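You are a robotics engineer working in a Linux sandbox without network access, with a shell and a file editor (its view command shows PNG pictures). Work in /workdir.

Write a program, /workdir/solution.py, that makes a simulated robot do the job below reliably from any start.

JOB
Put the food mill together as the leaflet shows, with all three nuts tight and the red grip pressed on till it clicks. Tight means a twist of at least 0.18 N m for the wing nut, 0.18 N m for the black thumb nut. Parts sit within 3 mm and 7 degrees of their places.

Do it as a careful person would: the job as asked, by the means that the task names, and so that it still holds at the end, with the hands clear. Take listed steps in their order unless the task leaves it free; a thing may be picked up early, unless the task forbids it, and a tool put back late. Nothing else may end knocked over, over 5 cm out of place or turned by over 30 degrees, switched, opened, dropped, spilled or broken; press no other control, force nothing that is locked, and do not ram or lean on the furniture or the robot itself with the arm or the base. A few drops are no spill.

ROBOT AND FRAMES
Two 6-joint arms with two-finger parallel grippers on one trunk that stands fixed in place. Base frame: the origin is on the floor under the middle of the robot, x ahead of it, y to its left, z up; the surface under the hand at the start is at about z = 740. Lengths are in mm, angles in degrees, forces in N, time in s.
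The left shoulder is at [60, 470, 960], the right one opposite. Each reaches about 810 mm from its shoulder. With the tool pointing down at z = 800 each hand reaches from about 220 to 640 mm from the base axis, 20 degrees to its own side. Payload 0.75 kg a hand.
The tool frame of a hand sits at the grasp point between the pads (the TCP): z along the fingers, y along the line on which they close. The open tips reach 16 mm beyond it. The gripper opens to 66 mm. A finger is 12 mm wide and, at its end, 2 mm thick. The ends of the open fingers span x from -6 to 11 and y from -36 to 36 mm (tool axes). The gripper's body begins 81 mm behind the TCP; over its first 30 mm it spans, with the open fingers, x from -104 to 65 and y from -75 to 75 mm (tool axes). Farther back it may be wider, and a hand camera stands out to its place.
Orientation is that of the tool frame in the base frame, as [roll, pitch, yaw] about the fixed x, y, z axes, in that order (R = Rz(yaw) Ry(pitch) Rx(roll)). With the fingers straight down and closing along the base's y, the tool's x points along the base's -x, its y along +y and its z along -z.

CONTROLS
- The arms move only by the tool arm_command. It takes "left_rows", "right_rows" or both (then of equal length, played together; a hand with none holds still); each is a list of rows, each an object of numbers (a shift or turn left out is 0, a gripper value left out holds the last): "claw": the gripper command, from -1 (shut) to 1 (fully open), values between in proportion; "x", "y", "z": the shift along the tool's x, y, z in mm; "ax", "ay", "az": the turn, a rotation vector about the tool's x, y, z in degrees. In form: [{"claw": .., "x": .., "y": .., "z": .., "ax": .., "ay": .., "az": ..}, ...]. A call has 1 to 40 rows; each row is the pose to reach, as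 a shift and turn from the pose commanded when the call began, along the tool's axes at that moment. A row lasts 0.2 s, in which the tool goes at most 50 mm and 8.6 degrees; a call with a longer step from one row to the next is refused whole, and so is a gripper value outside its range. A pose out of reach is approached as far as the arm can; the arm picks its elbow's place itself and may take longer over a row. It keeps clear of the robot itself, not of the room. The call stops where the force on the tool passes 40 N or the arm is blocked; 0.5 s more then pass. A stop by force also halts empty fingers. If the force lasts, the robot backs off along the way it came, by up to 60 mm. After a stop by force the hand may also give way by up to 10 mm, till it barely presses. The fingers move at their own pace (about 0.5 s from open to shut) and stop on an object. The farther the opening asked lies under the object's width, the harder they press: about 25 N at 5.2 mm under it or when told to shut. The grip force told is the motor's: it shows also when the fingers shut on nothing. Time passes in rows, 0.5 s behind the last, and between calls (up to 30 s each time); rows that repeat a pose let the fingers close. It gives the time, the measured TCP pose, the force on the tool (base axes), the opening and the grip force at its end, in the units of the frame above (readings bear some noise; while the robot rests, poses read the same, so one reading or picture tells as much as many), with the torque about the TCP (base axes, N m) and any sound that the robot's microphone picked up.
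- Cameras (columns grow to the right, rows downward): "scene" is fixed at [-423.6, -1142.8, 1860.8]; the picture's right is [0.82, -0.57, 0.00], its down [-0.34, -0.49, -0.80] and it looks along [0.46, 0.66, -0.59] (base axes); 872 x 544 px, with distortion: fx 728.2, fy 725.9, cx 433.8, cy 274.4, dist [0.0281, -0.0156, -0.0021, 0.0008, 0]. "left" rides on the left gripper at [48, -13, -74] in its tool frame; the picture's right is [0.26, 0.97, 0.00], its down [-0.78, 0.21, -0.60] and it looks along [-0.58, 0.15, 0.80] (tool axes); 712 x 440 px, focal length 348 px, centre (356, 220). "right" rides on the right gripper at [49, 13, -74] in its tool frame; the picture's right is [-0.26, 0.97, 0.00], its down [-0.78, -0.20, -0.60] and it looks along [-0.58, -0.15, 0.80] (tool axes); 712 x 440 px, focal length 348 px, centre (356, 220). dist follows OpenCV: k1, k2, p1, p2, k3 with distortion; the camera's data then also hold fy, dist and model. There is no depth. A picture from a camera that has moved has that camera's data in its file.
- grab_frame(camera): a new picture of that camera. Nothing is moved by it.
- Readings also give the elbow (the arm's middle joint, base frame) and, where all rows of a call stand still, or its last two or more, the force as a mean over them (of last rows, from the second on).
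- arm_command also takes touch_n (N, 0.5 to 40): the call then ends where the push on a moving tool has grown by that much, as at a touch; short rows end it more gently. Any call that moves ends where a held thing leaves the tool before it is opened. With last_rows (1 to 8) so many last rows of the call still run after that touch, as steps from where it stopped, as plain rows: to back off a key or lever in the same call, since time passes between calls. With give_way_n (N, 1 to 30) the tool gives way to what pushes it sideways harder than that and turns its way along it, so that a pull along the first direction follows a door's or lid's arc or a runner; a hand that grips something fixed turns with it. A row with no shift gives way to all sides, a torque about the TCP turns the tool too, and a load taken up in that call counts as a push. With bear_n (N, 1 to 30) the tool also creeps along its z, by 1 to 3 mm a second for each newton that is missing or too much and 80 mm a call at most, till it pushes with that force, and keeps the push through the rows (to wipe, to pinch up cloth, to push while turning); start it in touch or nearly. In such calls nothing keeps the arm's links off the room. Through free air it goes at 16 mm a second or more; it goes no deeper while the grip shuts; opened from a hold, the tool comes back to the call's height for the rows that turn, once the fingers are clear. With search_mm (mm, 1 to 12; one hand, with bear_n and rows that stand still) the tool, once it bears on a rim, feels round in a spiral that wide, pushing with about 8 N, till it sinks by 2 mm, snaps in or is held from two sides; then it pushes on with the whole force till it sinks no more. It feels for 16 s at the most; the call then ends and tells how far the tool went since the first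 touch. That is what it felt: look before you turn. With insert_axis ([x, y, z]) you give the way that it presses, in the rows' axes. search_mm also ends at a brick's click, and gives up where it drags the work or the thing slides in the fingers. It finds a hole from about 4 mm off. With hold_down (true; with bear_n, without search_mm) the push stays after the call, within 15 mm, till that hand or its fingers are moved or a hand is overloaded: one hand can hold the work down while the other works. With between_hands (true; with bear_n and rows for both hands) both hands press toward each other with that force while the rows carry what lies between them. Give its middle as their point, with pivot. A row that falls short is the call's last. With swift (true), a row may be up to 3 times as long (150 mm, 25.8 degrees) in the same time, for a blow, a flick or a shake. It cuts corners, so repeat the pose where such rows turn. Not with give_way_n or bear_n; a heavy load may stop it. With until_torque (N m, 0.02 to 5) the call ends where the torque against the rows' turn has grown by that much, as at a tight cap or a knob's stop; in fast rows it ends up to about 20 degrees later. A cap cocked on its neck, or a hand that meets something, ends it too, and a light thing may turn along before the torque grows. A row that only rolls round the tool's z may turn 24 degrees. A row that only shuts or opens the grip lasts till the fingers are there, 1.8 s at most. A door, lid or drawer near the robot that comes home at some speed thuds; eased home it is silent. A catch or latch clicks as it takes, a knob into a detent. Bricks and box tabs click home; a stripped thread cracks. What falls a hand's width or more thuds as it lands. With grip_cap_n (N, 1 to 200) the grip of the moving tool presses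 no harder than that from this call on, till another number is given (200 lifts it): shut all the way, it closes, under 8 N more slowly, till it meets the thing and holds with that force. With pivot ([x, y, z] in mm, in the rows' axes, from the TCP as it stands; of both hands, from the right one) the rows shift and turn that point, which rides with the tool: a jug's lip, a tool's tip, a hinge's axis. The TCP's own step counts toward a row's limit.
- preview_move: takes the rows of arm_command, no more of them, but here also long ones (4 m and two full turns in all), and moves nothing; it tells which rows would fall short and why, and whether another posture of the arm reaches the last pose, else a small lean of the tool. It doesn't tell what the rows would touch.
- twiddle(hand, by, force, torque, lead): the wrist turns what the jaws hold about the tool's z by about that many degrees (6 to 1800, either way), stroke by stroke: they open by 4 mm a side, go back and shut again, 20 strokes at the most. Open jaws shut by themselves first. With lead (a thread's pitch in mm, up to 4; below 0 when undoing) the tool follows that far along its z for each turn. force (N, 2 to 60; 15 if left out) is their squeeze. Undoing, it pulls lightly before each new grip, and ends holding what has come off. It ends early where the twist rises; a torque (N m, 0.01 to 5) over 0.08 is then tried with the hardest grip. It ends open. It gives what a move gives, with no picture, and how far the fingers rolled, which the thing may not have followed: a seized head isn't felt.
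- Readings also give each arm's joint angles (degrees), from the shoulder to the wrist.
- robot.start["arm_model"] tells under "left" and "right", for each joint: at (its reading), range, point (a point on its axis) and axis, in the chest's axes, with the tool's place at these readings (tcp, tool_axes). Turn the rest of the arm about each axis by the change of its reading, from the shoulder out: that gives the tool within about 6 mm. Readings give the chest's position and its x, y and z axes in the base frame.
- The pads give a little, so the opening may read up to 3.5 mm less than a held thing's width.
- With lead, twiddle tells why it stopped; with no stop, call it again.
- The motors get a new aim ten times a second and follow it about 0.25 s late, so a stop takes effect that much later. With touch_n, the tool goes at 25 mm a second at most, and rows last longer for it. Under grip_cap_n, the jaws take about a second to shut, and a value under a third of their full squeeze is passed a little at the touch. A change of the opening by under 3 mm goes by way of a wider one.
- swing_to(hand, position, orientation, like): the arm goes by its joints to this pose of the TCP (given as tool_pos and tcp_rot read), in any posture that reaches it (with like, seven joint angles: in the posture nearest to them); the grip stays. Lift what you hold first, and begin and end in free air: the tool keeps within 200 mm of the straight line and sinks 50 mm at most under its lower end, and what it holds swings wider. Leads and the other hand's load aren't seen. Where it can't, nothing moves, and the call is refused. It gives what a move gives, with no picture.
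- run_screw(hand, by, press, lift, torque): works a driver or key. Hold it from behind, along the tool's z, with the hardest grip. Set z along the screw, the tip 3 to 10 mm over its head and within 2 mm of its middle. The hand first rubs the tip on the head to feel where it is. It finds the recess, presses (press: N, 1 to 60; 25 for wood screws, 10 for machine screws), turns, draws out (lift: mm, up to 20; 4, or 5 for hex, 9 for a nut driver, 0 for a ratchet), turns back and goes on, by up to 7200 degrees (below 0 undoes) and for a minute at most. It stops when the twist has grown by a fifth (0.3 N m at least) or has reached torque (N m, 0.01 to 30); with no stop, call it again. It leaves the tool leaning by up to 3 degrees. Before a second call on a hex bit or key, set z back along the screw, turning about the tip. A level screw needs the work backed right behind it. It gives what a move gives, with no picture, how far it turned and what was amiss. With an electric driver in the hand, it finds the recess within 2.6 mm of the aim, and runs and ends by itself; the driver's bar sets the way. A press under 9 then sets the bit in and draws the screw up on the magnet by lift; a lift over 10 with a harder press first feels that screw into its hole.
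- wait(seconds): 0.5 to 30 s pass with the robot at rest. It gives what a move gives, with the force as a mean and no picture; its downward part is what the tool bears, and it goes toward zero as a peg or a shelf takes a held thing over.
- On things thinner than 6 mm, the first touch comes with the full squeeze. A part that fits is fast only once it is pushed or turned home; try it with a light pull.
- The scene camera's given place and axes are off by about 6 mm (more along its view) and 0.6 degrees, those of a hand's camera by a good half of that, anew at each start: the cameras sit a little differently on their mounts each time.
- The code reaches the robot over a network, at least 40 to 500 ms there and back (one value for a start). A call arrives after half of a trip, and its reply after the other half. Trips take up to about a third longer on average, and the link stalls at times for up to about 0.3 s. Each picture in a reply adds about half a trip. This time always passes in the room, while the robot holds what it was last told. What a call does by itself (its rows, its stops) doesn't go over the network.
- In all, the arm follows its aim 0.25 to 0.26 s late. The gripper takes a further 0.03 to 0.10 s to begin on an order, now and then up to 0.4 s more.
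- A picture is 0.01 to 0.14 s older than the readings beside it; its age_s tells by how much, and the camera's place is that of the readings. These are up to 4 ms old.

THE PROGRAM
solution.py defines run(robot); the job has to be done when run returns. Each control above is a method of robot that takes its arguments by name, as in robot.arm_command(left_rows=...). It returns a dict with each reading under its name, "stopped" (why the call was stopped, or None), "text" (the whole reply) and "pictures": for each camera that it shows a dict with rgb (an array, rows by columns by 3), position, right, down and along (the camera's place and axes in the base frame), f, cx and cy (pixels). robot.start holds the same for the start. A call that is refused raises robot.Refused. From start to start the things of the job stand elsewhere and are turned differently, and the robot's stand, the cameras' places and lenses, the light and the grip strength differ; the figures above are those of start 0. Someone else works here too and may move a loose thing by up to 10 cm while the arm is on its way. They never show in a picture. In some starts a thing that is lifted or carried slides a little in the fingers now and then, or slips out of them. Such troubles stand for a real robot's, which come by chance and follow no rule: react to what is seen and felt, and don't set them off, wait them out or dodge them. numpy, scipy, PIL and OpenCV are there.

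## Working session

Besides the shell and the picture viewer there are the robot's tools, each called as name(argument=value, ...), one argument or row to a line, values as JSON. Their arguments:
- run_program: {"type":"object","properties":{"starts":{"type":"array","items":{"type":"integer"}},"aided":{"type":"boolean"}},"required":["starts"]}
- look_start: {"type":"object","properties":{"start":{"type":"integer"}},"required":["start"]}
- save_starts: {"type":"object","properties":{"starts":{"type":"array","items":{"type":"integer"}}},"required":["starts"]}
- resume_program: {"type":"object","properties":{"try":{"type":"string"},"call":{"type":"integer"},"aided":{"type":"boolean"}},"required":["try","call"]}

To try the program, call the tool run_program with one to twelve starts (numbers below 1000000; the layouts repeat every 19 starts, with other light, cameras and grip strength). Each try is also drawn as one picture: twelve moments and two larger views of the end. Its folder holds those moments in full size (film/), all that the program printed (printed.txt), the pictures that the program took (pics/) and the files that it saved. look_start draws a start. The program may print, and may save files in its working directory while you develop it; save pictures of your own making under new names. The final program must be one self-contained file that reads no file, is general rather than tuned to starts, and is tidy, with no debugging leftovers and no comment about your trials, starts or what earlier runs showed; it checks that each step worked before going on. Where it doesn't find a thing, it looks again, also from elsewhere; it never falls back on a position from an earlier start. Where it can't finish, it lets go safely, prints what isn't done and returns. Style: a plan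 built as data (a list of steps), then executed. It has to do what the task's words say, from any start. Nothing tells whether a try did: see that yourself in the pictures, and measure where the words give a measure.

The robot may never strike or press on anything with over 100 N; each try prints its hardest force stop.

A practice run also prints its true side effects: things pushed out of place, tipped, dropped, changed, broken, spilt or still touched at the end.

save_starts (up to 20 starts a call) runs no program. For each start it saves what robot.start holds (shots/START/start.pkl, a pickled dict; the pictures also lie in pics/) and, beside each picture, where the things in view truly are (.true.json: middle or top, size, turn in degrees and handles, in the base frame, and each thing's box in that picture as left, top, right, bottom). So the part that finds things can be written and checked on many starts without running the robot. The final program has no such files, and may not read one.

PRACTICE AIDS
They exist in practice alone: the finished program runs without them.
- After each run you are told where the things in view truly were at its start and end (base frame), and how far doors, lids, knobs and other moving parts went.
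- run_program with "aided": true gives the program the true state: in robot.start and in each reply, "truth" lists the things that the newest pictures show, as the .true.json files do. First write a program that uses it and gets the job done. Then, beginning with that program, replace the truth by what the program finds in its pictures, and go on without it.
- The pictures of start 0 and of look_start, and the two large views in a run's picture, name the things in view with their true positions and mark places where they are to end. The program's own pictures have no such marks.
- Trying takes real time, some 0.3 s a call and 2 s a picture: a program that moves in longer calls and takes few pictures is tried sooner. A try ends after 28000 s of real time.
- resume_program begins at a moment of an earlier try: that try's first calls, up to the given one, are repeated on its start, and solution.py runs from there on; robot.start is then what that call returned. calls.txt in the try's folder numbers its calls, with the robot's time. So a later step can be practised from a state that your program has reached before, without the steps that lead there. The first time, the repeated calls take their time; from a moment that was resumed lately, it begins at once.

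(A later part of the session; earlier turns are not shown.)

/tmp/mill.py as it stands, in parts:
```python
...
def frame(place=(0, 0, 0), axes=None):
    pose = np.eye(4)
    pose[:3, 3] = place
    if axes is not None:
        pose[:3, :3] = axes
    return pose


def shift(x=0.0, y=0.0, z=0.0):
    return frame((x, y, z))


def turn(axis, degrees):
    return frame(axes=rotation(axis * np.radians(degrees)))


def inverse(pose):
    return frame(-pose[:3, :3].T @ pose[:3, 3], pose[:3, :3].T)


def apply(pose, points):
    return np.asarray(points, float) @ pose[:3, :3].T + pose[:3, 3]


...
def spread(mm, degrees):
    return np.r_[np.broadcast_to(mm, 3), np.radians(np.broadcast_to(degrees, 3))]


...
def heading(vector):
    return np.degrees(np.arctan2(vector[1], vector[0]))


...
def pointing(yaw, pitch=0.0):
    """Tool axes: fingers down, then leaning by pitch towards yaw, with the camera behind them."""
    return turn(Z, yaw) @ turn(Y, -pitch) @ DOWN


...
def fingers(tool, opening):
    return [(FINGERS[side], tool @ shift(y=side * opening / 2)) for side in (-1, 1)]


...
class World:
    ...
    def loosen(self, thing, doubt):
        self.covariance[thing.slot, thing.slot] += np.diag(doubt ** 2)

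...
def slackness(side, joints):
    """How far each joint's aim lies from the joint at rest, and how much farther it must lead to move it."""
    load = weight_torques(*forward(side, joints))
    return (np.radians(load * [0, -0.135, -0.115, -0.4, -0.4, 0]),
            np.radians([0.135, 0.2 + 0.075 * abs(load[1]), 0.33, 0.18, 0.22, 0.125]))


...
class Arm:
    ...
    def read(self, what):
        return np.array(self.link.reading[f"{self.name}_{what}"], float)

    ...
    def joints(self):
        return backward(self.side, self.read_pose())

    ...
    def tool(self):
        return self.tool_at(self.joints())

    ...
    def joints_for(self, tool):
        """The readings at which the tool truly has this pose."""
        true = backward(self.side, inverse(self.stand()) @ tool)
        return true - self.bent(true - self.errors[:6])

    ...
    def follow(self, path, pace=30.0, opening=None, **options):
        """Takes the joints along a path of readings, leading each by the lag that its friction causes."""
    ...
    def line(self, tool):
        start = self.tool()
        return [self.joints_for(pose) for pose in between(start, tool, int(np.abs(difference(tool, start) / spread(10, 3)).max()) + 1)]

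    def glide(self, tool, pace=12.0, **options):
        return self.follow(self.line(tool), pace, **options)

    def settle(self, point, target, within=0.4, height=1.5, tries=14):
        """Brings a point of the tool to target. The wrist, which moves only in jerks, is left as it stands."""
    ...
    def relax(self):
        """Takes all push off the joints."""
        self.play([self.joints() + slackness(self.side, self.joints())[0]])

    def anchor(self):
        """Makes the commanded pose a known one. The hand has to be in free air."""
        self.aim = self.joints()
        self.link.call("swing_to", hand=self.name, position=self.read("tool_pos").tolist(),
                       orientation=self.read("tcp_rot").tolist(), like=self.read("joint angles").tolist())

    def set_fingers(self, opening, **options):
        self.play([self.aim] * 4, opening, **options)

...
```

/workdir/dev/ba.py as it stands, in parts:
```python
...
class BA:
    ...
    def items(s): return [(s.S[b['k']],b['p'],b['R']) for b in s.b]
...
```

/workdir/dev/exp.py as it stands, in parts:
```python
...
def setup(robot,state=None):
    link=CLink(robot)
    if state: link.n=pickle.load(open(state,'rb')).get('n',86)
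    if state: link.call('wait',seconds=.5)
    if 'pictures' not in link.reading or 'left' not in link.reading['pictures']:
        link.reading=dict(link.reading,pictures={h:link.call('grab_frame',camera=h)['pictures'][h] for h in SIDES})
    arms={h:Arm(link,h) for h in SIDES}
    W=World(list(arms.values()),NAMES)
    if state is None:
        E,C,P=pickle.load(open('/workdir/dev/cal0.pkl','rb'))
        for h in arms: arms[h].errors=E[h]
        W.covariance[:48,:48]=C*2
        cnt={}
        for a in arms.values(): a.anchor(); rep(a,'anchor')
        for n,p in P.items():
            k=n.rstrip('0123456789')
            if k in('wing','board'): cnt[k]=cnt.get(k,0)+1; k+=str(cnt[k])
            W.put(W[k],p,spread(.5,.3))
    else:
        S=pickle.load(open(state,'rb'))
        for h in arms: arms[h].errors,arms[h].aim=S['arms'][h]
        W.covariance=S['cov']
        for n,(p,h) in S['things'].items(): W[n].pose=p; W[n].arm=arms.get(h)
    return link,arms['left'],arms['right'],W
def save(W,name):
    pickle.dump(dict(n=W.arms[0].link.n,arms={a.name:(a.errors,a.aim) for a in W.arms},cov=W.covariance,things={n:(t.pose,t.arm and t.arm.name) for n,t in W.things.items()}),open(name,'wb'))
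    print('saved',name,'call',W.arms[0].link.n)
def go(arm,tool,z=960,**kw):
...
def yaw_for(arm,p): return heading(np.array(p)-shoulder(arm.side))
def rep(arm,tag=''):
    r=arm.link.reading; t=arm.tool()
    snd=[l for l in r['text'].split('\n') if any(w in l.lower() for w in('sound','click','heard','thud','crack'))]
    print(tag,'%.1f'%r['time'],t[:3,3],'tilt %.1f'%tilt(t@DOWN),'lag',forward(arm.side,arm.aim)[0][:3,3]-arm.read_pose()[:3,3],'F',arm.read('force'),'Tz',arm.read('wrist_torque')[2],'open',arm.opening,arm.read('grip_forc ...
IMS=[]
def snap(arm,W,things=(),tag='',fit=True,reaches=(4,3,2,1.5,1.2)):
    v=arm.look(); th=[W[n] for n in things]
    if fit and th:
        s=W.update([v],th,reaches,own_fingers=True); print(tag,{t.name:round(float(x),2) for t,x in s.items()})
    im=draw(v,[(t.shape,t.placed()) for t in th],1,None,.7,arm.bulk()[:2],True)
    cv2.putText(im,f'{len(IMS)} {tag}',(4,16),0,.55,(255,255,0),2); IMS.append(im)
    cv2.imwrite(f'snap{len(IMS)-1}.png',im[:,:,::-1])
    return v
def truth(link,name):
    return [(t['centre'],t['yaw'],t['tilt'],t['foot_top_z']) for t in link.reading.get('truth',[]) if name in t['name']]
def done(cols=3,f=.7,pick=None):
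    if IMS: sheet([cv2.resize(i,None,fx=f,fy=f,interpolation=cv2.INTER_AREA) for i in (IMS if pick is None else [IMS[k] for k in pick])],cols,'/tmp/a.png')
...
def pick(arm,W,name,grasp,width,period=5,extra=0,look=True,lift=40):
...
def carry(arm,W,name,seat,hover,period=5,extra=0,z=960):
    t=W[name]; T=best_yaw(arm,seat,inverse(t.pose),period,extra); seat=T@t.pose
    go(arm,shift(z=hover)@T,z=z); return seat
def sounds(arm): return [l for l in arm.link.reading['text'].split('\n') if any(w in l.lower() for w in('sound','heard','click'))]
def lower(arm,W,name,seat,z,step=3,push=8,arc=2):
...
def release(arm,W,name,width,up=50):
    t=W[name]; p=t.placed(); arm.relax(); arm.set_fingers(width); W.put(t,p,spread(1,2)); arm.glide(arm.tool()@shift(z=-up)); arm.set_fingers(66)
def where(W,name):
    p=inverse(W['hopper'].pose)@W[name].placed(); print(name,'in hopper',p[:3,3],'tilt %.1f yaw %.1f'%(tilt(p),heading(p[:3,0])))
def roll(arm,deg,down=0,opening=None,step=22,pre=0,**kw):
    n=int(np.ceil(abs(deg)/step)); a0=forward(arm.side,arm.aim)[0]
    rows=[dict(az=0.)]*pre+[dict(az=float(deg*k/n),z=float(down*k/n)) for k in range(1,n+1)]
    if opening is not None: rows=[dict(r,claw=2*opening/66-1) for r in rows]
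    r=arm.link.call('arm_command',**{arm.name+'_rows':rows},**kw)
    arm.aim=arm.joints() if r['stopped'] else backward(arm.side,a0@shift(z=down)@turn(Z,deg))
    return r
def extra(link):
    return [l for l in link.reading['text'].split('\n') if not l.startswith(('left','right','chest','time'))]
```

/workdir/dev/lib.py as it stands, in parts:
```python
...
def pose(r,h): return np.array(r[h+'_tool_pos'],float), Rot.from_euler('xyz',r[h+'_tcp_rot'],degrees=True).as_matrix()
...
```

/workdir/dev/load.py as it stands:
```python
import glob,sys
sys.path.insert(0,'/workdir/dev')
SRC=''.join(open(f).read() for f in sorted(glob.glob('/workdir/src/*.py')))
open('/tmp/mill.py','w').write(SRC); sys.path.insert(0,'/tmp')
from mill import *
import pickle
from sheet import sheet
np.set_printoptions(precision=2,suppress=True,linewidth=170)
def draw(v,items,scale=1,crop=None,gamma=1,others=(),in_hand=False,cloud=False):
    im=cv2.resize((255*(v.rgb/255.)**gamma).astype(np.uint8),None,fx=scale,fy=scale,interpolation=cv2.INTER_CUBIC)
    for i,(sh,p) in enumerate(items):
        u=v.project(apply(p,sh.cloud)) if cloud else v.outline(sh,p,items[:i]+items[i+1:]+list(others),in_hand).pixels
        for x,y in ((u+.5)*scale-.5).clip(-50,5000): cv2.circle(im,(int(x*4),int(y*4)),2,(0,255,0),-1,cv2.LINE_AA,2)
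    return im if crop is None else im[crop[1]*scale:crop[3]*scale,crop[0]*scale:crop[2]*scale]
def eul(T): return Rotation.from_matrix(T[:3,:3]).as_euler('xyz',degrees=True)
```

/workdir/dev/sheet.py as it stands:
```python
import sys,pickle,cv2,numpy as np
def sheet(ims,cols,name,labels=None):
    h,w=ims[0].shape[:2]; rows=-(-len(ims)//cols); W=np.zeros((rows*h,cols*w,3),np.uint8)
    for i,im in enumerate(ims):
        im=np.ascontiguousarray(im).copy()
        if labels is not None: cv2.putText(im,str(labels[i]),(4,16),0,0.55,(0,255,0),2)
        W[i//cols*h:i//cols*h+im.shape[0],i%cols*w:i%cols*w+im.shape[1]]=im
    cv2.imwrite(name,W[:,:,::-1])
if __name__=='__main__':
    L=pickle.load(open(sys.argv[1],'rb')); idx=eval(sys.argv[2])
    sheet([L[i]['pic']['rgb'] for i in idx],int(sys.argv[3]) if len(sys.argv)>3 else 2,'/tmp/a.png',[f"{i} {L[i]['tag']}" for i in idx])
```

View /tmp/a.png

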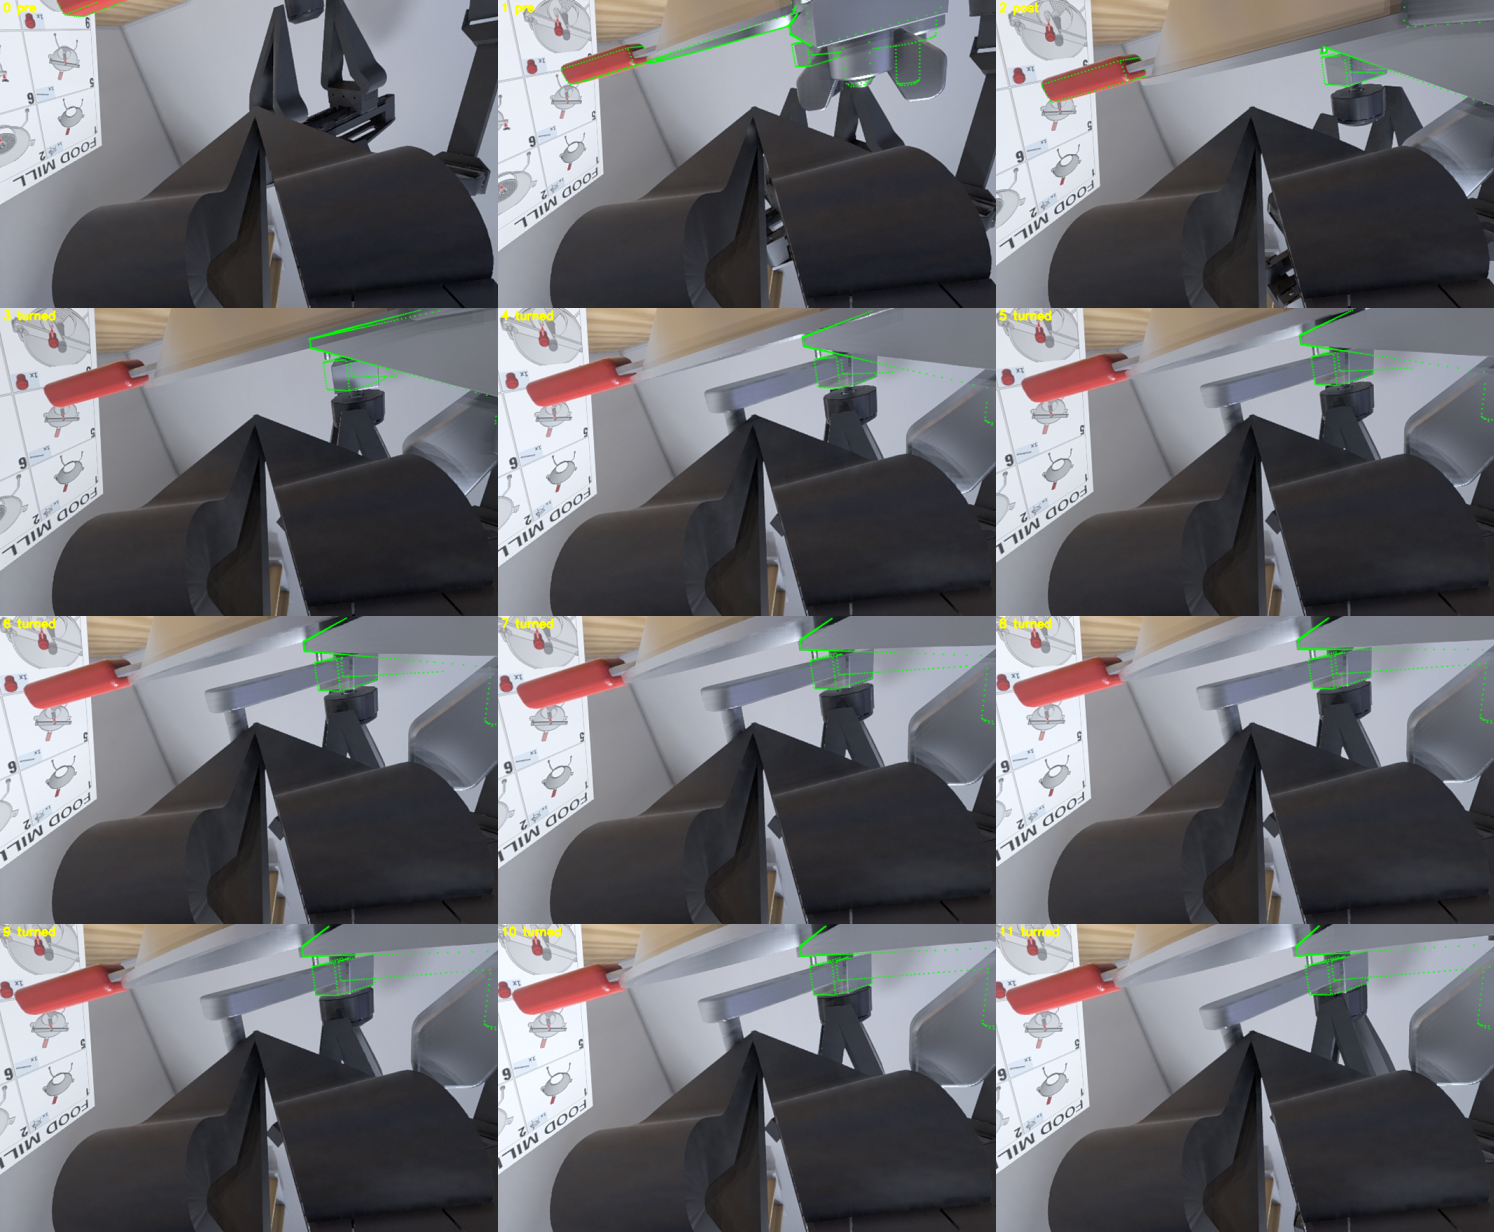

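```bash
cd /workdir
cat > solution.py <<'E'
import sys; sys.path.insert(0,'/workdir/dev')
from exp import *
WIDE=(14,12,10,8,6,4,3,2,1.5,1.2)
def run(robot):
    link,L,R,W=setup(robot,'/workdir/runs/021_start0/s14.pkl')
    H=W['hopper']; C=W['crank']; P=W['paddle']; T=W['thumb']; G=W['grip']
    for k in range(12):
        roll(L,6); print('%.1f'%np.degrees(L.joints()[5]),L.read('wrist_torque'),L.opening,truth(link,'thumb'),truth(link,'crank')[:1],truth(link,'hopper'),sounds(L))
        if abs(L.read('wrist_torque')[2])>.36: break
    L.set_fingers(44); L.glide(shift(z=70)@L.tool()); L.anchor(); R.glide(shift(z=40)@R.tool()@shift(z=-50)); R.anchor(); R.glide(shift(z=100)@R.tool()@shift(z=-20))
    R.follow(list(np.linspace(R.joints(),R.joints_for(frame((400,-200,1000))@DOWN),15)[1:]))
    for n in ('hopper','bar','paddle','sleeve','disc'): W.loosen(W[n],spread((3,3,.1),(.1,.1,3)))
    W.put(C,frame(C.pose[:3,3])@turn(Z,-50),spread(3,(3,3,10))); W.put(T,C.pose@shift(z=14.2),spread(3,3))
    p=(400,90,980); go(L,frame(p)@pointing(yaw_for(L,p)-100,0)); snap(L,W,['hopper','crank','bar','thumb'],'hopper',reaches=WIDE)
    p=(420,70,960); go(L,frame(p)@pointing(yaw_for(L,p),10)); snap(L,W,['hopper','crank','bar','thumb'],'hopper',reaches=WIDE); where(W,'crank'); where(W,'thumb')
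    go(L,frame((300,300,1050))@DOWN)
    pick(R,W,'grip',shift(z=12)@pointing(0,25)@shift(x=-2,z=-6),20)
    seat=carry(R,W,'grip',C.pose@shift(x=68,z=8.3),35); snap(R,W,['grip','hopper','crank'],'over'); rep(R)
    seat[:3,3]=apply(C.pose,(68,0,8.3))
    R.glide(shift(z=22)@seat@inverse(G.pose),pace=5); snap(R,W,['grip','crank'],'over'); where(W,'grip'); save(W,'s15.pkl')
    print(R.settle(G.pose[:3,3],apply(seat,(0,0,20)))); where(W,'grip')
    lower(R,W,'grip',seat,-3,push=30); where(W,'grip'); print(truth(link,'grip'),extra(link))
    save(W,'s16.pkl')
    release(R,W,'grip',40,50); snap(R,W,['grip','hopper','crank'],'placed',reaches=WIDE); where(W,'grip'); print(truth(link,'grip'))
    done(pick=range(-min(12,len(IMS)),0))
_s=Arm.settle
def traced(self,point,target,*a,**k):
    old=self.play
    def play(*x,**y):
        r=old(*x,**y); q=self.joints(); sag,fr=slackness(self.side,q)
        print('      miss',target-apply(self.tool(),point),'lead',np.degrees(self.aim-q-sag)[:3],'fr',np.degrees(fr)[:3],'q',np.degrees(q)[:3]); return r
    self.play=play; r=_s(self,point,target,*a,**k); del self.play; return r
Arm.settle=traced
E
```

```text
(no output)
```

resume_program(
  try="021_start0",
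  call=609,
  aided=true,
)

```text
start 0: the program ran to its end; ended at 1038 s after 77 calls; force stops 0; side effects: none; picture: runs/022_start0/film.png
truly, at the start (base frame, mm): food mill hopper middle [420.0, 100.0, 806.0], turned -93.0 degrees; sieve disc middle [290.0, 323.0, 758.0], turned 27.0 degrees; mill paddle middle [465.0, 413.0, 800.0], turned 11.0 degrees; spacer sleeve middle [352.0, 427.0, 770.0], turned 28.0 degrees; bridge bar middle [334.0, -300.0, 751.0], turned -55.0 degrees; mill crank middle [332.0, -114.0, 761.0], turned 148.0 degrees; wing nut middle [564.0, -270.0, 749.0], turned 145.0 degrees; wing nut middle [265.0, -67.0, 757.0], turned 90.0 degrees; black thumb nut middle [452.0, -165.0, 757.0], turned 29.0 degrees; red crank grip middle [537.0, -69.0, 768.0], turned 115.0 degrees; blue drying board middle [398.0, -163.0, 744.0], turned -89.0 degrees; blue drying board middle [406.0, 370.0, 753.0], turned -90.0 degrees; mill leaflet middle [732.0, 44.0, 873.0], turned -91.0 degrees
truly, at the end (base frame, mm): food mill hopper middle [419.0, 99.0, 806.0], turned -97.0 degrees; sieve disc middle [380.0, 106.0, 794.0], turned 9.0 degrees; mill paddle middle [381.0, 104.0, 838.0], turned 44.0 degrees; spacer sleeve middle [381.0, 104.0, 830.0], turned 64.0 degrees; bridge bar middle [381.0, 104.0, 856.0], turned 82.0 degrees; mill crank middle [407.0, 81.0, 875.0], turned -41.0 degrees; wing nut middle [564.0, -270.0, 748.0], turned 145.0 degrees; wing nut middle [367.0, -1.0, 868.0], turned -168.0 degrees; black thumb nut middle [382.0, 103.0, 887.0], turned 142.0 degrees; red crank grip middle [433.0, 58.0, 888.0], turned 131.0 degrees; blue drying board middle [400.0, -161.0, 744.0], turned -89.0 degrees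; mill leaflet middle [732.0, 44.0, 873.0], turned -91.0 degrees; blue drying board middle [406.0, 370.0, 753.0], turned -90.0 degrees
25.5 lag [ 8.12  6.52 30.11] F [ 3.   2.8 -6.1] Tz 0.04 open 22.8 25.1 None []
held {'grip': 0.4}
in hand moved [-0.96  0.61 -0.64] [-0.17 -1.39 -0.35] rel [ 6.17  0.51 15.51] [15.71 18.19 41.78]
over {'grip': 0.4, 'hopper': 0.52, 'crank': 0.11}
 1001.7 [424.13  53.26 922.31] tilt 25.0 lag [0.63 0.52 5.33] F [0.6 2.3 3.4] Tz 0.01 open 22.8 24.5 None []
over {'grip': 0.41, 'crank': 0.11}
grip in hopper [ 48.76 -50.15 150.38] tilt 1.4 yaw 20.0
saved s15.pkl call 654
      miss [-0.31 -0.49  0.06] lead [-0.07  0.93  0.08] fr [0.14 0.95 0.33] q [54.11 45.55 52.1 ]
      miss [-0.4  -0.07  0.86] lead [-0.09  0.9   0.19] fr [0.14 0.95 0.33] q [54.12 45.57 52.17]
      miss [0.12 0.58 1.96] lead [0.05 0.92 0.05] fr [0.14 0.94 0.33] q [54.15 45.56 52.36]
      miss [0.55 0.83 2.06] lead [ 0.08 -0.62 -0.08] fr [0.14 0.94 0.33] q [54.16 45.62 52.21]
      miss [0.25 0.54 1.06] lead [ 0.09 -0.74  0.02] fr [0.14 0.95 0.33] q [54.15 45.7  51.86]
      miss [-0.73 -0.67 -3.25] lead [ 0.09 -0.56  0.09] fr [0.14 0.95 0.33] q [54.15 45.52 51.51]
      miss [-0.95 -1.   -3.56] lead [0.09 0.59 0.34] fr [0.14 0.95 0.33] q [54.15 45.53 51.46]
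      miss [-1.06 -1.62 -3.46] lead [0.06 0.62 0.63] fr [0.14 0.95 0.33] q [54.18 45.6  51.37]
      miss [-0.51 -0.46  0.35] lead [0.08 0.59 0.34] fr [0.14 0.95 0.33] q [54.15 45.66 51.92]
      miss [-0.21 -0.17  1.25] lead [0.06 0.67 0.12] fr [0.14 0.94 0.33] q [54.17 45.57 52.25]
True
grip in hopper [ 48.89 -50.7  147.59] tilt 1.5 yaw 19.5
   [-0.4 -0.9 14.5] ex-1.2 F[-3. -5.  1.]
   [-0.9 -1.9  9.7] ex-3.0 F[4. 5. 3.]
   [-0.7 -1.5  9.2] ex-0.5 F[-1. -2.  4.]
   [-1.5 -2.2  4.7] ex-2.0 F[ -8. -10.   2.]
   [-1.  -1.8  4.6] ex0.9 F[2. 4. 4.]
   [-0.5 -1.   4.2] ex3.5 F[1. 2. 6.]
   [ 0.3 -0.5  3.1] ex5.4 F[ 4.  4. 10.]['heard: snap']
   [ 1.1 -0.   2.6] ex7.9 F[ 4.  4. 11.]
   [2.2 0.6 2.1] ex10.4 F[ 4.  4. 12.]
   [2.5 0.9 2.1] ex13.4 F[ 1. -1. 12.]
   [3.  1.5 1.5] ex15.8 F[ 2.  1. 13.]
   [4.1 2.  1.2] ex18.5 F[ 1. -1. 14.]
   [5.1 2.8 1. ] ex21.3 F[ 2.  0. 17.]
   [5.7 3.6 0.8] ex24.1 F[ 4.  4. 19.]
   [6.8 4.3 0.3] ex26.6 F[ 1.  2. 19.]['heard: pop']
   [7.2 4.9 0.4] ex29.6 F[ 5.  5. 22.]['heard: snap']
   [7.5 5.2 0.4] ex32.6 F[ 5.  3. 23.]
grip in hopper [ 55.65 -44.82 129.22] tilt 3.8 yaw 19.4
[([434.0, 56.0, 887.0], 131.0, 3, [868.0, 907.0])] []
saved s16.pkl call 681
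placed {'grip': 0.72, 'hopper': 0.56, 'crank': 0.08}
grip in hopper [ 54.63 -43.31 130.44] tilt 2.6 yaw 19.6
[([433.0, 58.0, 888.0], 131.0, 3, [869.0, 908.0])]
```

```bash
cd /workdir && cut -c1-260 runs/022_start0/printed.txt | head -40
```

```text
-92.8 [0.02 0.07 0.07] 24.5 [([381.0, 105.0, 887.0], 174.0, 2, [878.0, 896.0])] [([407.0, 84.0, 877.0], -38.0, 2, [864.0, 889.0])] [([419.0, 99.0, 806.0], -97.0, 0, [740.0, 872.0])] []
-99.1 [-0.15 -0.19  0.06] 24.5 [([381.0, 105.0, 887.0], 168.0, 1, [878.0, 896.0])] [([405.0, 81.0, 877.0], -45.0, 1, [864.0, 889.0])] [([419.0, 99.0, 806.0], -97.0, 0, [740.0, 872.0])] []
-104.7 [-0.05  0.04  0.13] 24.5 [([381.0, 105.0, 887.0], 162.0, 2, [878.0, 896.0])] [([403.0, 79.0, 877.0], -50.0, 2, [864.0, 890.0])] [([419.0, 99.0, 806.0], -97.0, 0, [740.0, 872.0])] []
-110.5 [0.14 0.09 0.12] 24.5 [([381.0, 105.0, 887.0], 157.0, 2, [878.0, 896.0])] [([403.0, 79.0, 877.0], -50.0, 2, [864.0, 890.0])] [([419.0, 99.0, 806.0], -97.0, 0, [740.0, 872.0])] []
-116.3 [-0.01 -0.01  0.17] 24.5 [([382.0, 105.0, 887.0], 151.0, 2, [878.0, 896.0])] [([403.0, 79.0, 877.0], -50.0, 2, [864.0, 890.0])] [([419.0, 99.0, 806.0], -97.0, 0, [740.0, 872.0])] []
-122.1 [-0.08 -0.07  0.15] 24.5 [([382.0, 105.0, 887.0], 145.0, 2, [878.0, 896.0])] [([403.0, 79.0, 877.0], -50.0, 2, [864.0, 890.0])] [([419.0, 99.0, 806.0], -97.0, 0, [740.0, 872.0])] []
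-128.5 [ 0.25 -0.02  0.11] 24.5 [([382.0, 105.0, 887.0], 139.0, 2, [878.0, 896.0])] [([403.0, 79.0, 877.0], -50.0, 2, [864.0, 890.0])] [([419.0, 99.0, 806.0], -97.0, 0, [740.0, 872.0])] []
-133.2 [-0.12 -0.11  0.35] 24.9 [([382.0, 106.0, 887.0], 136.0, 2, [878.0, 896.0])] [([403.0, 79.0, 877.0], -51.0, 2, [864.0, 890.0])] [([419.0, 99.0, 806.0], -97.0, 0, [740.0, 872.0])] []
-138.8 [-0.06 -0.06  0.39] 24.9 [([383.0, 106.0, 887.0], 132.0, 2, [878.0, 896.0])] [([403.0, 79.0, 877.0], -52.0, 2, [864.0, 890.0])] [([419.0, 99.0, 806.0], -97.0, 0, [740.0, 872.0])] []
hopper {'hopper': 0.77, 'crank': 0.59, 'bar': 0.63, 'thumb': 0.69}
hopper {'hopper': 0.22, 'crank': 0.5, 'bar': 0.17, 'thumb': 0.0}
crank in hopper [  0.97  -1.78 122.19] tilt 1.4 yaw -45.6
thumb in hopper [  1.35  -0.79 139.02] tilt 0.6 yaw -46.5
grip {'grip': 0.24}
grip {'grip': 0.61}
      miss [ 0.32  0.46 -0.27] lead [ 0.16  1.12 -0.97] fr [0.14 0.94 0.33] q [39.74 52.49 66.69]
      miss [0.72 0.48 0.63] lead [ 0.17  0.95 -0.37] fr [0.14 0.94 0.33] q [39.72 52.66 66.44]
      miss [0.62 0.38 0.63] lead [ 0.17  0.93 -0.42] fr [0.14 0.94 0.33] q [39.72 52.69 66.38]
      miss [0.42 0.18 0.63] lead [ 0.17  0.87 -0.39] fr [0.14 0.94 0.33] q [39.72 52.75 66.27]
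settle True
shut 990.0 [537.23 -68.45 768.08] tilt 25.7 lag [ 3.16  5.35 10.43] F [-2.7 -2.5  2.4] Tz -0.04 open 22.8 25.0 None []
lifted 992.4 [535.   -67.6  807.74] tilt 25.5 lag [ 8.12  6.52 30.11] F [ 3.   2.8 -6.1] Tz 0.04 open 22.8 25.1 None []
held {'grip': 0.4}
in hand moved [-0.96  0.61 -0.64] [-0.17 -1.39 -0.35] rel [ 6.17  0.51 15.51] [15.71 18.19 41.78]
over {'grip': 0.4, 'hopper': 0.52, 'crank': 0.11}
 1001.7 [424.13  53.26 922.31] tilt 25.0 lag [0.63 0.52 5.33] F [0.6 2.3 3.4] Tz 0.01 open 22.8 24.5 None []
over {'grip': 0.41, 'crank': 0.11}
grip in hopper [ 48.76 -50.15 150.38] tilt 1.4 yaw 20.0
saved s15.pkl call 654
      miss [-0.31 -0.49  0.06] lead [-0.07  0.93  0.08] fr [0.14 0.95 0.33] q [54.11 45.55 52.1 ]
      miss [-0.4  -0.07  0.86] lead [-0.09  0.9   0.19] fr [0.14 0.95 0.33] q [54.12 45.57 52.17]
      miss [0.12 0.58 1.96] lead [0.05 0.92 0.05] fr [0.14 0.94 0.33] q [54.15 45.56 52.36]
      miss [0.55 0.83 2.06] lead [ 0.08 -0.62 -0.08] fr [0.14 0.94 0.33] q [54.16 45.62 52.21]
      miss [0.25 0.54 1.06] lead [ 0.09 -0.74  0.02] fr [0.14 0.95 0.33] q [54.15 45.7  51.86]
      miss [-0.73 -0.67 -3.25] lead [ 0.09 -0.56  0.09] fr [0.14 0.95 0.33] q [54.15 45.52 51.51]
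      miss [-0.95 -1.   -3.56] lead [0.09 0.59 0.34] fr [0.14 0.95 0.33] q [54.15 45.53 51.46]
      miss [-1.06 -1.62 -3.46] lead [0.06 0.62 0.63] fr [0.14 0.95 0.33] q [54.18 45.6  51.37]
      miss [-0.51 -0.46  0.35] lead [0.08 0.59 0.34] fr [0.14 0.95 0.33] q [54.15 45.66 51.92]
      miss [-0.21 -0.17  1.25] lead [0.06 0.67 0.12] fr [0.14 0.94 0.33] q [54.17 45.57 52.25]
True
```

View /tmp/a.png

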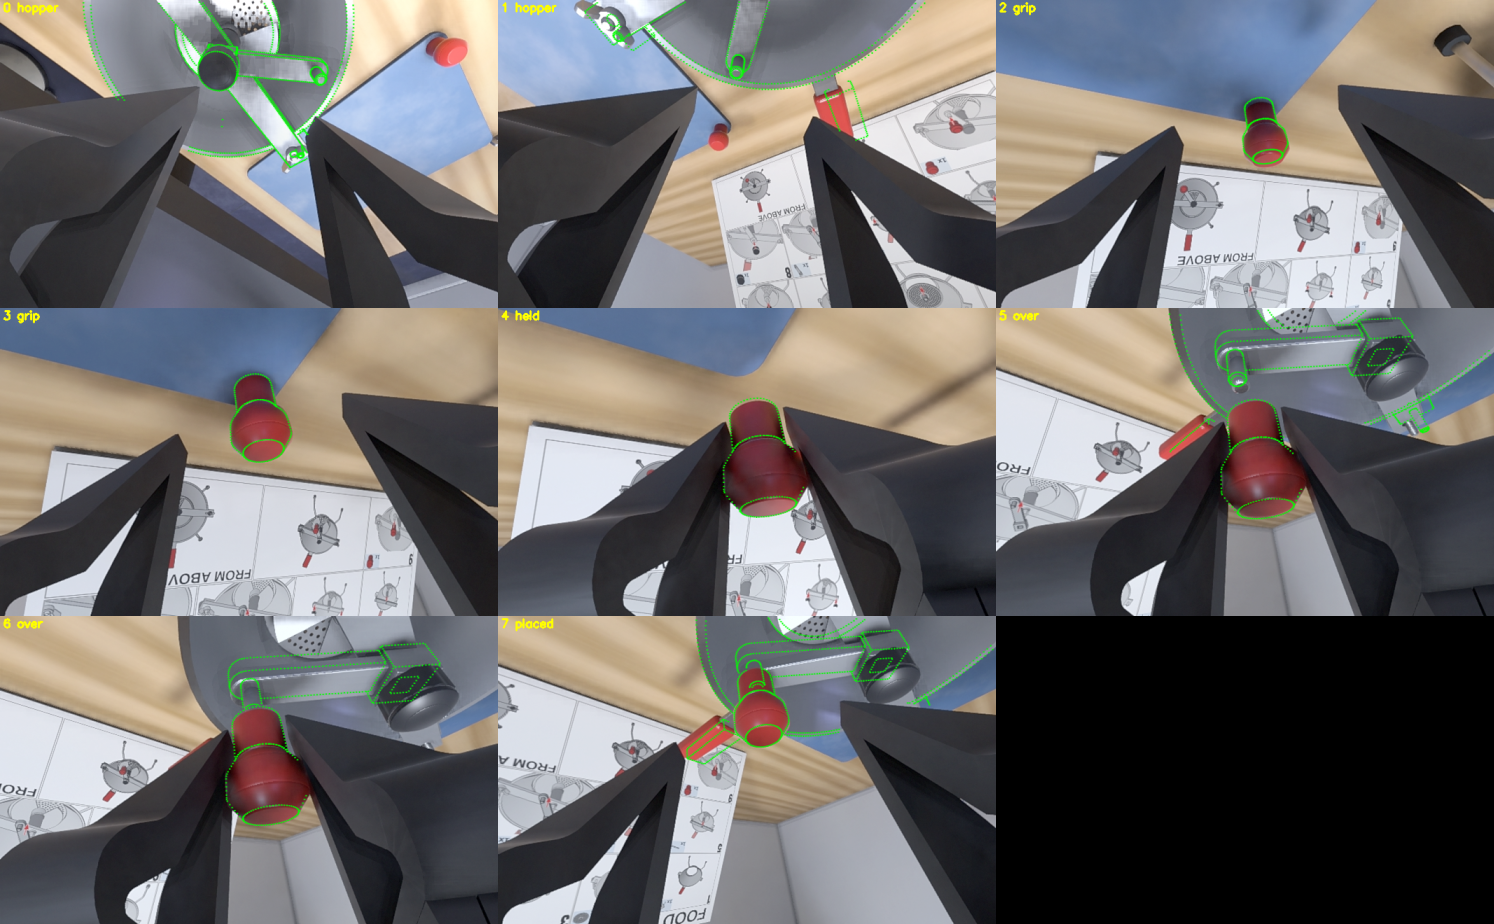

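```bash
cd /workdir
cat > solution.py <<'E'
import sys; sys.path.insert(0,'/workdir/dev')
from exp import *
WIDE=(14,12,10,8,6,4,3,2,1.5,1.2)
def run(robot):
    link,L,R,W=setup(robot)
    H=W['hopper']
    go(R,frame((300,-380,1050))@DOWN)
    G=turn(Z,135)@shift(x=91,z=105)@turn(Y,33)@pointing(90)
    G=min([G,G@turn(Z,180)],key=lambda g:abs(L.joints_for(H.pose@g)[5]))
    T=H.pose@G; print(np.degrees(L.joints_for(T)))
    L.set_fingers(40); go(L,T@shift(z=-50)); snap(L,W,['hopper'],'a'); T=H.pose@G; L.glide(T,pace=8); L.settle((0,0,0),T[:3,3],1,1.5); L.set_fingers(0); rep(L)
    for k in range(1,5):
        goal=shift(x=20*k,y=-2*k)@H.pose@turn(Z,-12*k)
        L.glide(goal@G,pace=5); rep(L); snap(L,W,['hopper'],'a',fit=False); print(goal[:3,3],heading(goal[:3,0]),truth(link,'hopper'))
    L.relax(); L.set_fingers(40); L.glide(L.tool()@shift(z=-60)); snap(L,W,['hopper'],'a',fit=False); print(truth(link,'hopper'))
    done()
E
cat dev/plot.py
```

```text
import pickle,numpy as np,cv2,sys,glob
np.set_printoptions(precision=2,suppress=True,linewidth=170)
S=pickle.load(open(sorted(glob.glob('runs/*/S.pkl'))[-1],'rb'))
q0=S[4][2].copy(); q0[1]-=np.radians(.1)
for s in S:
    if s[0][0]!='j': print(s[0],np.degrees(s[2]-s[3]))
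im=np.full((800,1400,3),255,np.uint8)
J=[s for s in S if s[0][0]=='j']
col=[(0,0,255),(0,160,0),(255,0,0),(0,160,160),(200,0,200),(0,0,0)]
for j in range(6):
    for k,th in ((2,1),(3,2)):
        pts=np.array([(10+i*6,400-np.degrees(s[k][j]-q0[j])*170) for i,s in enumerate(J)],np.int32); cv2.polylines(im,[pts],False,col[j],th)
cv2.imwrite('/tmp/a.png',im)
```

run_program(
  starts=[0],
  aided=true,
)

```text
start 0: the program ran to its end; ended at 36 s after 20 calls; force stops 0; side effects: none; picture: runs/023_start0/film.png
truly, at the start (base frame, mm): food mill hopper middle [420.0, 100.0, 806.0], turned -93.0 degrees; sieve disc middle [290.0, 323.0, 758.0], turned 27.0 degrees; mill paddle middle [465.0, 413.0, 800.0], turned 11.0 degrees; spacer sleeve middle [352.0, 427.0, 770.0], turned 28.0 degrees; bridge bar middle [334.0, -300.0, 751.0], turned -55.0 degrees; mill crank middle [332.0, -114.0, 761.0], turned 148.0 degrees; wing nut middle [564.0, -270.0, 749.0], turned 145.0 degrees; wing nut middle [265.0, -67.0, 757.0], turned 90.0 degrees; black thumb nut middle [452.0, -165.0, 757.0], turned 29.0 degrees; red crank grip middle [537.0, -69.0, 768.0], turned 115.0 degrees; blue drying board middle [398.0, -163.0, 744.0], turned -89.0 degrees; blue drying board middle [406.0, 370.0, 753.0], turned -90.0 degrees; mill leaflet middle [732.0, 44.0, 873.0], turned -91.0 degrees
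truly, at the end (base frame, mm): food mill hopper middle [495.0, 73.0, 806.0], turned -137.0 degrees; sieve disc middle [290.0, 323.0, 758.0], turned 27.0 degrees; mill paddle middle [465.0, 413.0, 800.0], turned 11.0 degrees; spacer sleeve middle [352.0, 427.0, 770.0], turned 28.0 degrees; bridge bar middle [334.0, -300.0, 751.0], turned -55.0 degrees; mill crank middle [332.0, -114.0, 761.0], turned 148.0 degrees; wing nut middle [564.0, -270.0, 749.0], turned 145.0 degrees; black thumb nut middle [452.0, -165.0, 757.0], turned 29.0 degrees; red crank grip middle [537.0, -69.0, 768.0], turned 115.0 degrees; blue drying board middle [406.0, 370.0, 753.0], turned -90.0 degrees; mill leaflet middle [732.0, 44.0, 873.0], turned -91.0 degrees; blue drying board middle [398.0, -163.0, 744.0], turned -89.0 degrees
anchor 0.9 [ 338.14   83.71 1019.9 ] tilt 6.9 lag [0.  0.4 2.6] F [0.5 0.3 1.8] Tz 0.02 open 65.9 0.0 None []
anchor 1.9 [ 268.17 -106.99 1068.76] tilt 1.5 lag [ 0.  -0.4  2.8] F [-0.7  0.5  1.5] Tz -0.02 open 65.9 0.0 None []
[ 45.18   8.85 132.13  11.58   9.96  85.81]
a {'hopper': 0.58}
 16.9 [322.   170.88 846.25] tilt 33.4 lag [ 3.49 -3.06  3.87] F [-4.9  5.7  1.6] Tz 0.06 open 2.4 24.8 None []
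 19.5 [353.64 178.98 845.42] tilt 33.1 lag [ 6.14 -1.17  4.49] F [-7.1  4.9  4.2] Tz 0.24 open 2.9 24.9 None []
[401.4  101.13 740.7 ] -14.801124008491778 [([439.0, 94.0, 806.0], -103.0, 0, [740.0, 872.0])]
 23.0 [392.09 185.99 845.26] tilt 33.3 lag [ 4.98 -1.33  4.73] F [-10.    4.8   3.1] Tz 0.26 open 2.9 25.0 None []
[421.4   99.13 740.7 ] -26.80100424522479 [([459.0, 86.0, 806.0], -114.0, 0, [740.0, 872.0])]
 26.4 [431.32 189.98 844.83] tilt 33.4 lag [ 4.32 -2.75  5.77] F [-9.8  3.6  2. ] Tz 0.28 open 2.9 25.0 None []
[441.4   97.13 740.7 ] -38.80094235215983 [([477.0, 80.0, 806.0], -125.0, 0, [740.0, 872.0])]
 29.9 [471.47 189.71 844.89] tilt 33.3 lag [ 3.12 -3.95  6.52] F [-9.9  2.4  1.1] Tz 0.4 open 2.9 25.1 None []
[461.4   95.13 740.7 ] -50.80094903157813 [([494.0, 73.0, 806.0], -137.0, 0, [740.0, 872.0])]
[([495.0, 73.0, 806.0], -137.0, 0, [740.0, 872.0])]
```

```bash
cd /workdir
cat > dev/layouts.py <<'E'
import json,glob,numpy as np
def layout(k):
    out=[]
    for f in sorted(glob.glob(f'/workdir/shots/{k}/pics/*.true.json')):
        d=json.load(open(f)); d=d if isinstance(d,list) else d.get('things',d)
        for t in d:
            if not any(o['name']==t['name'] and np.linalg.norm(np.subtract(o['centre'],t['centre']))<3 for o in out): out.append(t)
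    return out
E
python - <<'E'
import sys; sys.path.insert(0,'/workdir/dev')
from layouts import *
for t in layout(1): print(t)
print([len(layout(k)) for k in range(19)])
E
```

```text
{'name': 'food mill hopper', 'centre': [483.0, 18.0, 806.0], 'size': [236.0, 272.0, 132.0], 'yaw': -86.0, 'tilt': 0, 'foot_top_z': [740.0, 872.0], 'box': [67, 11, 358, 317]}
{'name': 'sieve disc', 'centre': [318.0, 280.0, 758.0], 'size': [100.0, 100.0, 19.0], 'yaw': 105.0, 'tilt': 0, 'foot_top_z': [749.0, 768.0], 'box': [479, 0, 591, 110]}
{'name': 'mill paddle', 'centre': [602.0, 234.0, 800.0], 'size': [92.0, 92.0, 102.0], 'yaw': -50.0, 'tilt': 0, 'foot_top_z': [749.0, 851.0], 'box': [370, 248, 434, 330]}
{'name': 'spacer sleeve', 'centre': [426.0, 401.0, 751.0], 'size': [22.0, 22.0, 42.0], 'yaw': 2.0, 'tilt': 90, 'foot_top_z': [736.0, 766.0], 'box': [558, 166, 604, 190]}
{'name': 'bridge bar', 'centre': [488.0, -478.0, 744.0], 'size': [236.0, 22.0, 8.0], 'yaw': -4.0, 'tilt': 0, 'foot_top_z': [740.0, 748.0]}
{'name': 'mill crank', 'centre': [312.0, -192.0, 761.0], 'size': [87.0, 20.0, 24.0], 'yaw': -151.0, 'tilt': 0, 'foot_top_z': [748.0, 773.0]}
{'name': 'wing nut', 'centre': [494.0, -152.0, 752.0], 'size': [32.0, 14.0, 17.0], 'yaw': 91.0, 'tilt': 48, 'foot_top_z': [734.0, 770.0]}
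{'name': 'wing nut', 'centre': [492.0, -255.0, 757.0], 'size': [32.0, 14.0, 17.0], 'yaw': 166.0, 'tilt': 0, 'foot_top_z': [749.0, 766.0]}
{'name': 'black thumb nut', 'centre': [280.0, -54.0, 748.0], 'size': [26.0, 26.0, 17.0], 'yaw': 17.0, 'tilt': 0, 'foot_top_z': [740.0, 757.0]}
{'name': 'red crank grip', 'centre': [436.0, -267.0, 768.0], 'size': [28.0, 28.0, 38.0], 'yaw': 95.0, 'tilt': 0, 'foot_top_z': [749.0, 787.0]}
{'name': 'blue drying board', 'centre': [456.0, 270.0, 753.0], 'size': [210.0, 310.0, 27.0], 'yaw': -90.0, 'tilt': 0, 'foot_top_z': [740.0, 767.0], 'box': [351, 7, 624, 280]}
{'name': 'blue drying board', 'centre': [463.0, -266.0, 744.0], 'size': [210.0, 310.0, 9.0], 'yaw': -88.0, 'tilt': 0, 'foot_top_z': [740.0, 749.0], 'box': [0, 0, 66, 142]}
[13, 12, 12, 12, 12, 12, 12, 11, 12, 12, 12, 10, 12, 11, 12, 12, 11, 11, 11]
```

```bash
cd /workdir && cat > /tmp/t.py <<'E'
import sys; sys.path.insert(0,'/workdir/dev')
from layouts import *
import cv2
from sheet import sheet
ims=[]
s=.36
def P(x,y): return (int(250-y*s),int(300-(x-50)*s))
for k in range(19):
    im=np.full((305,500,3),255,np.uint8)
    for sy in (470,-470): cv2.circle(im,P(60,sy),int(575*s),(200,200,200),1); cv2.circle(im,P(60,sy),4,(0,0,0),-1)
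    for t in sorted(layout(k),key=lambda t:'board' not in t['name']):
        c=np.array(t['centre'][:2]); a=np.radians(t['yaw']); u=np.array([np.cos(a),np.sin(a)]); v=np.array([-u[1],u[0]]); n=t['name']
        box=lambda w,h,c=c:np.array([P(*(c+i*u*w/2+j*v*h/2)) for i,j in((1,1),(1,-1),(-1,-1),(-1,1))])
        if 'board' in n: cv2.fillPoly(im,[box(210,310)],(190,210,250))
        elif 'hopper' in n:
            o=c-39*v; cv2.circle(im,P(*o),int(98*s),(0,0,0),1); cv2.line(im,P(*(o+v*117)),P(*(o+v*173)),(255,0,0),5); cv2.line(im,P(*(o-u*106)),P(*(o+u*106)),(0,0,0),1)
            for i in(1,-1):
                for j in(1,-1): cv2.circle(im,P(*(o+85*(i*u+j*v))),3,(0,0,0),-1)
            cv2.putText(im,'%d: (%d,%d) d%d'%(k,*o,np.hypot(o[0]-60,o[1]-470)),(3,14),0,.45,(0,0,0),1)
        else:
            col={'disc':(120,120,120),'paddle':(0,150,150),'sleeve':(200,150,0),'bar':(80,80,80),'crank':(150,0,150),'wing':(0,160,0),'thumb':(0,0,0),'grip':(255,0,0),'leaflet':(0,0,255)}
            cc=[v_ for k_,v_ in col.items() if k_ in n][-1]
            if 'disc' in n or 'paddle' in n: cv2.circle(im,P(*c),int(t['size'][0]/2*s),cc,1)
            else: cv2.polylines(im,[box(*t['size'][:2])],True,cc,2)
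            if t['tilt']>2 and 'leaf' not in n: cv2.putText(im,str(t['tilt']),(P(*c)[0]+6,P(*c)[1]-4),0,.4,(255,0,0),1)
    cv2.rectangle(im,(0,0),(499,304),(0,0,0),1)
    ims.append(im)
sheet(ims,4,'/tmp/a.png')
E
python /tmp/t.py
```

```text
(no output)
```

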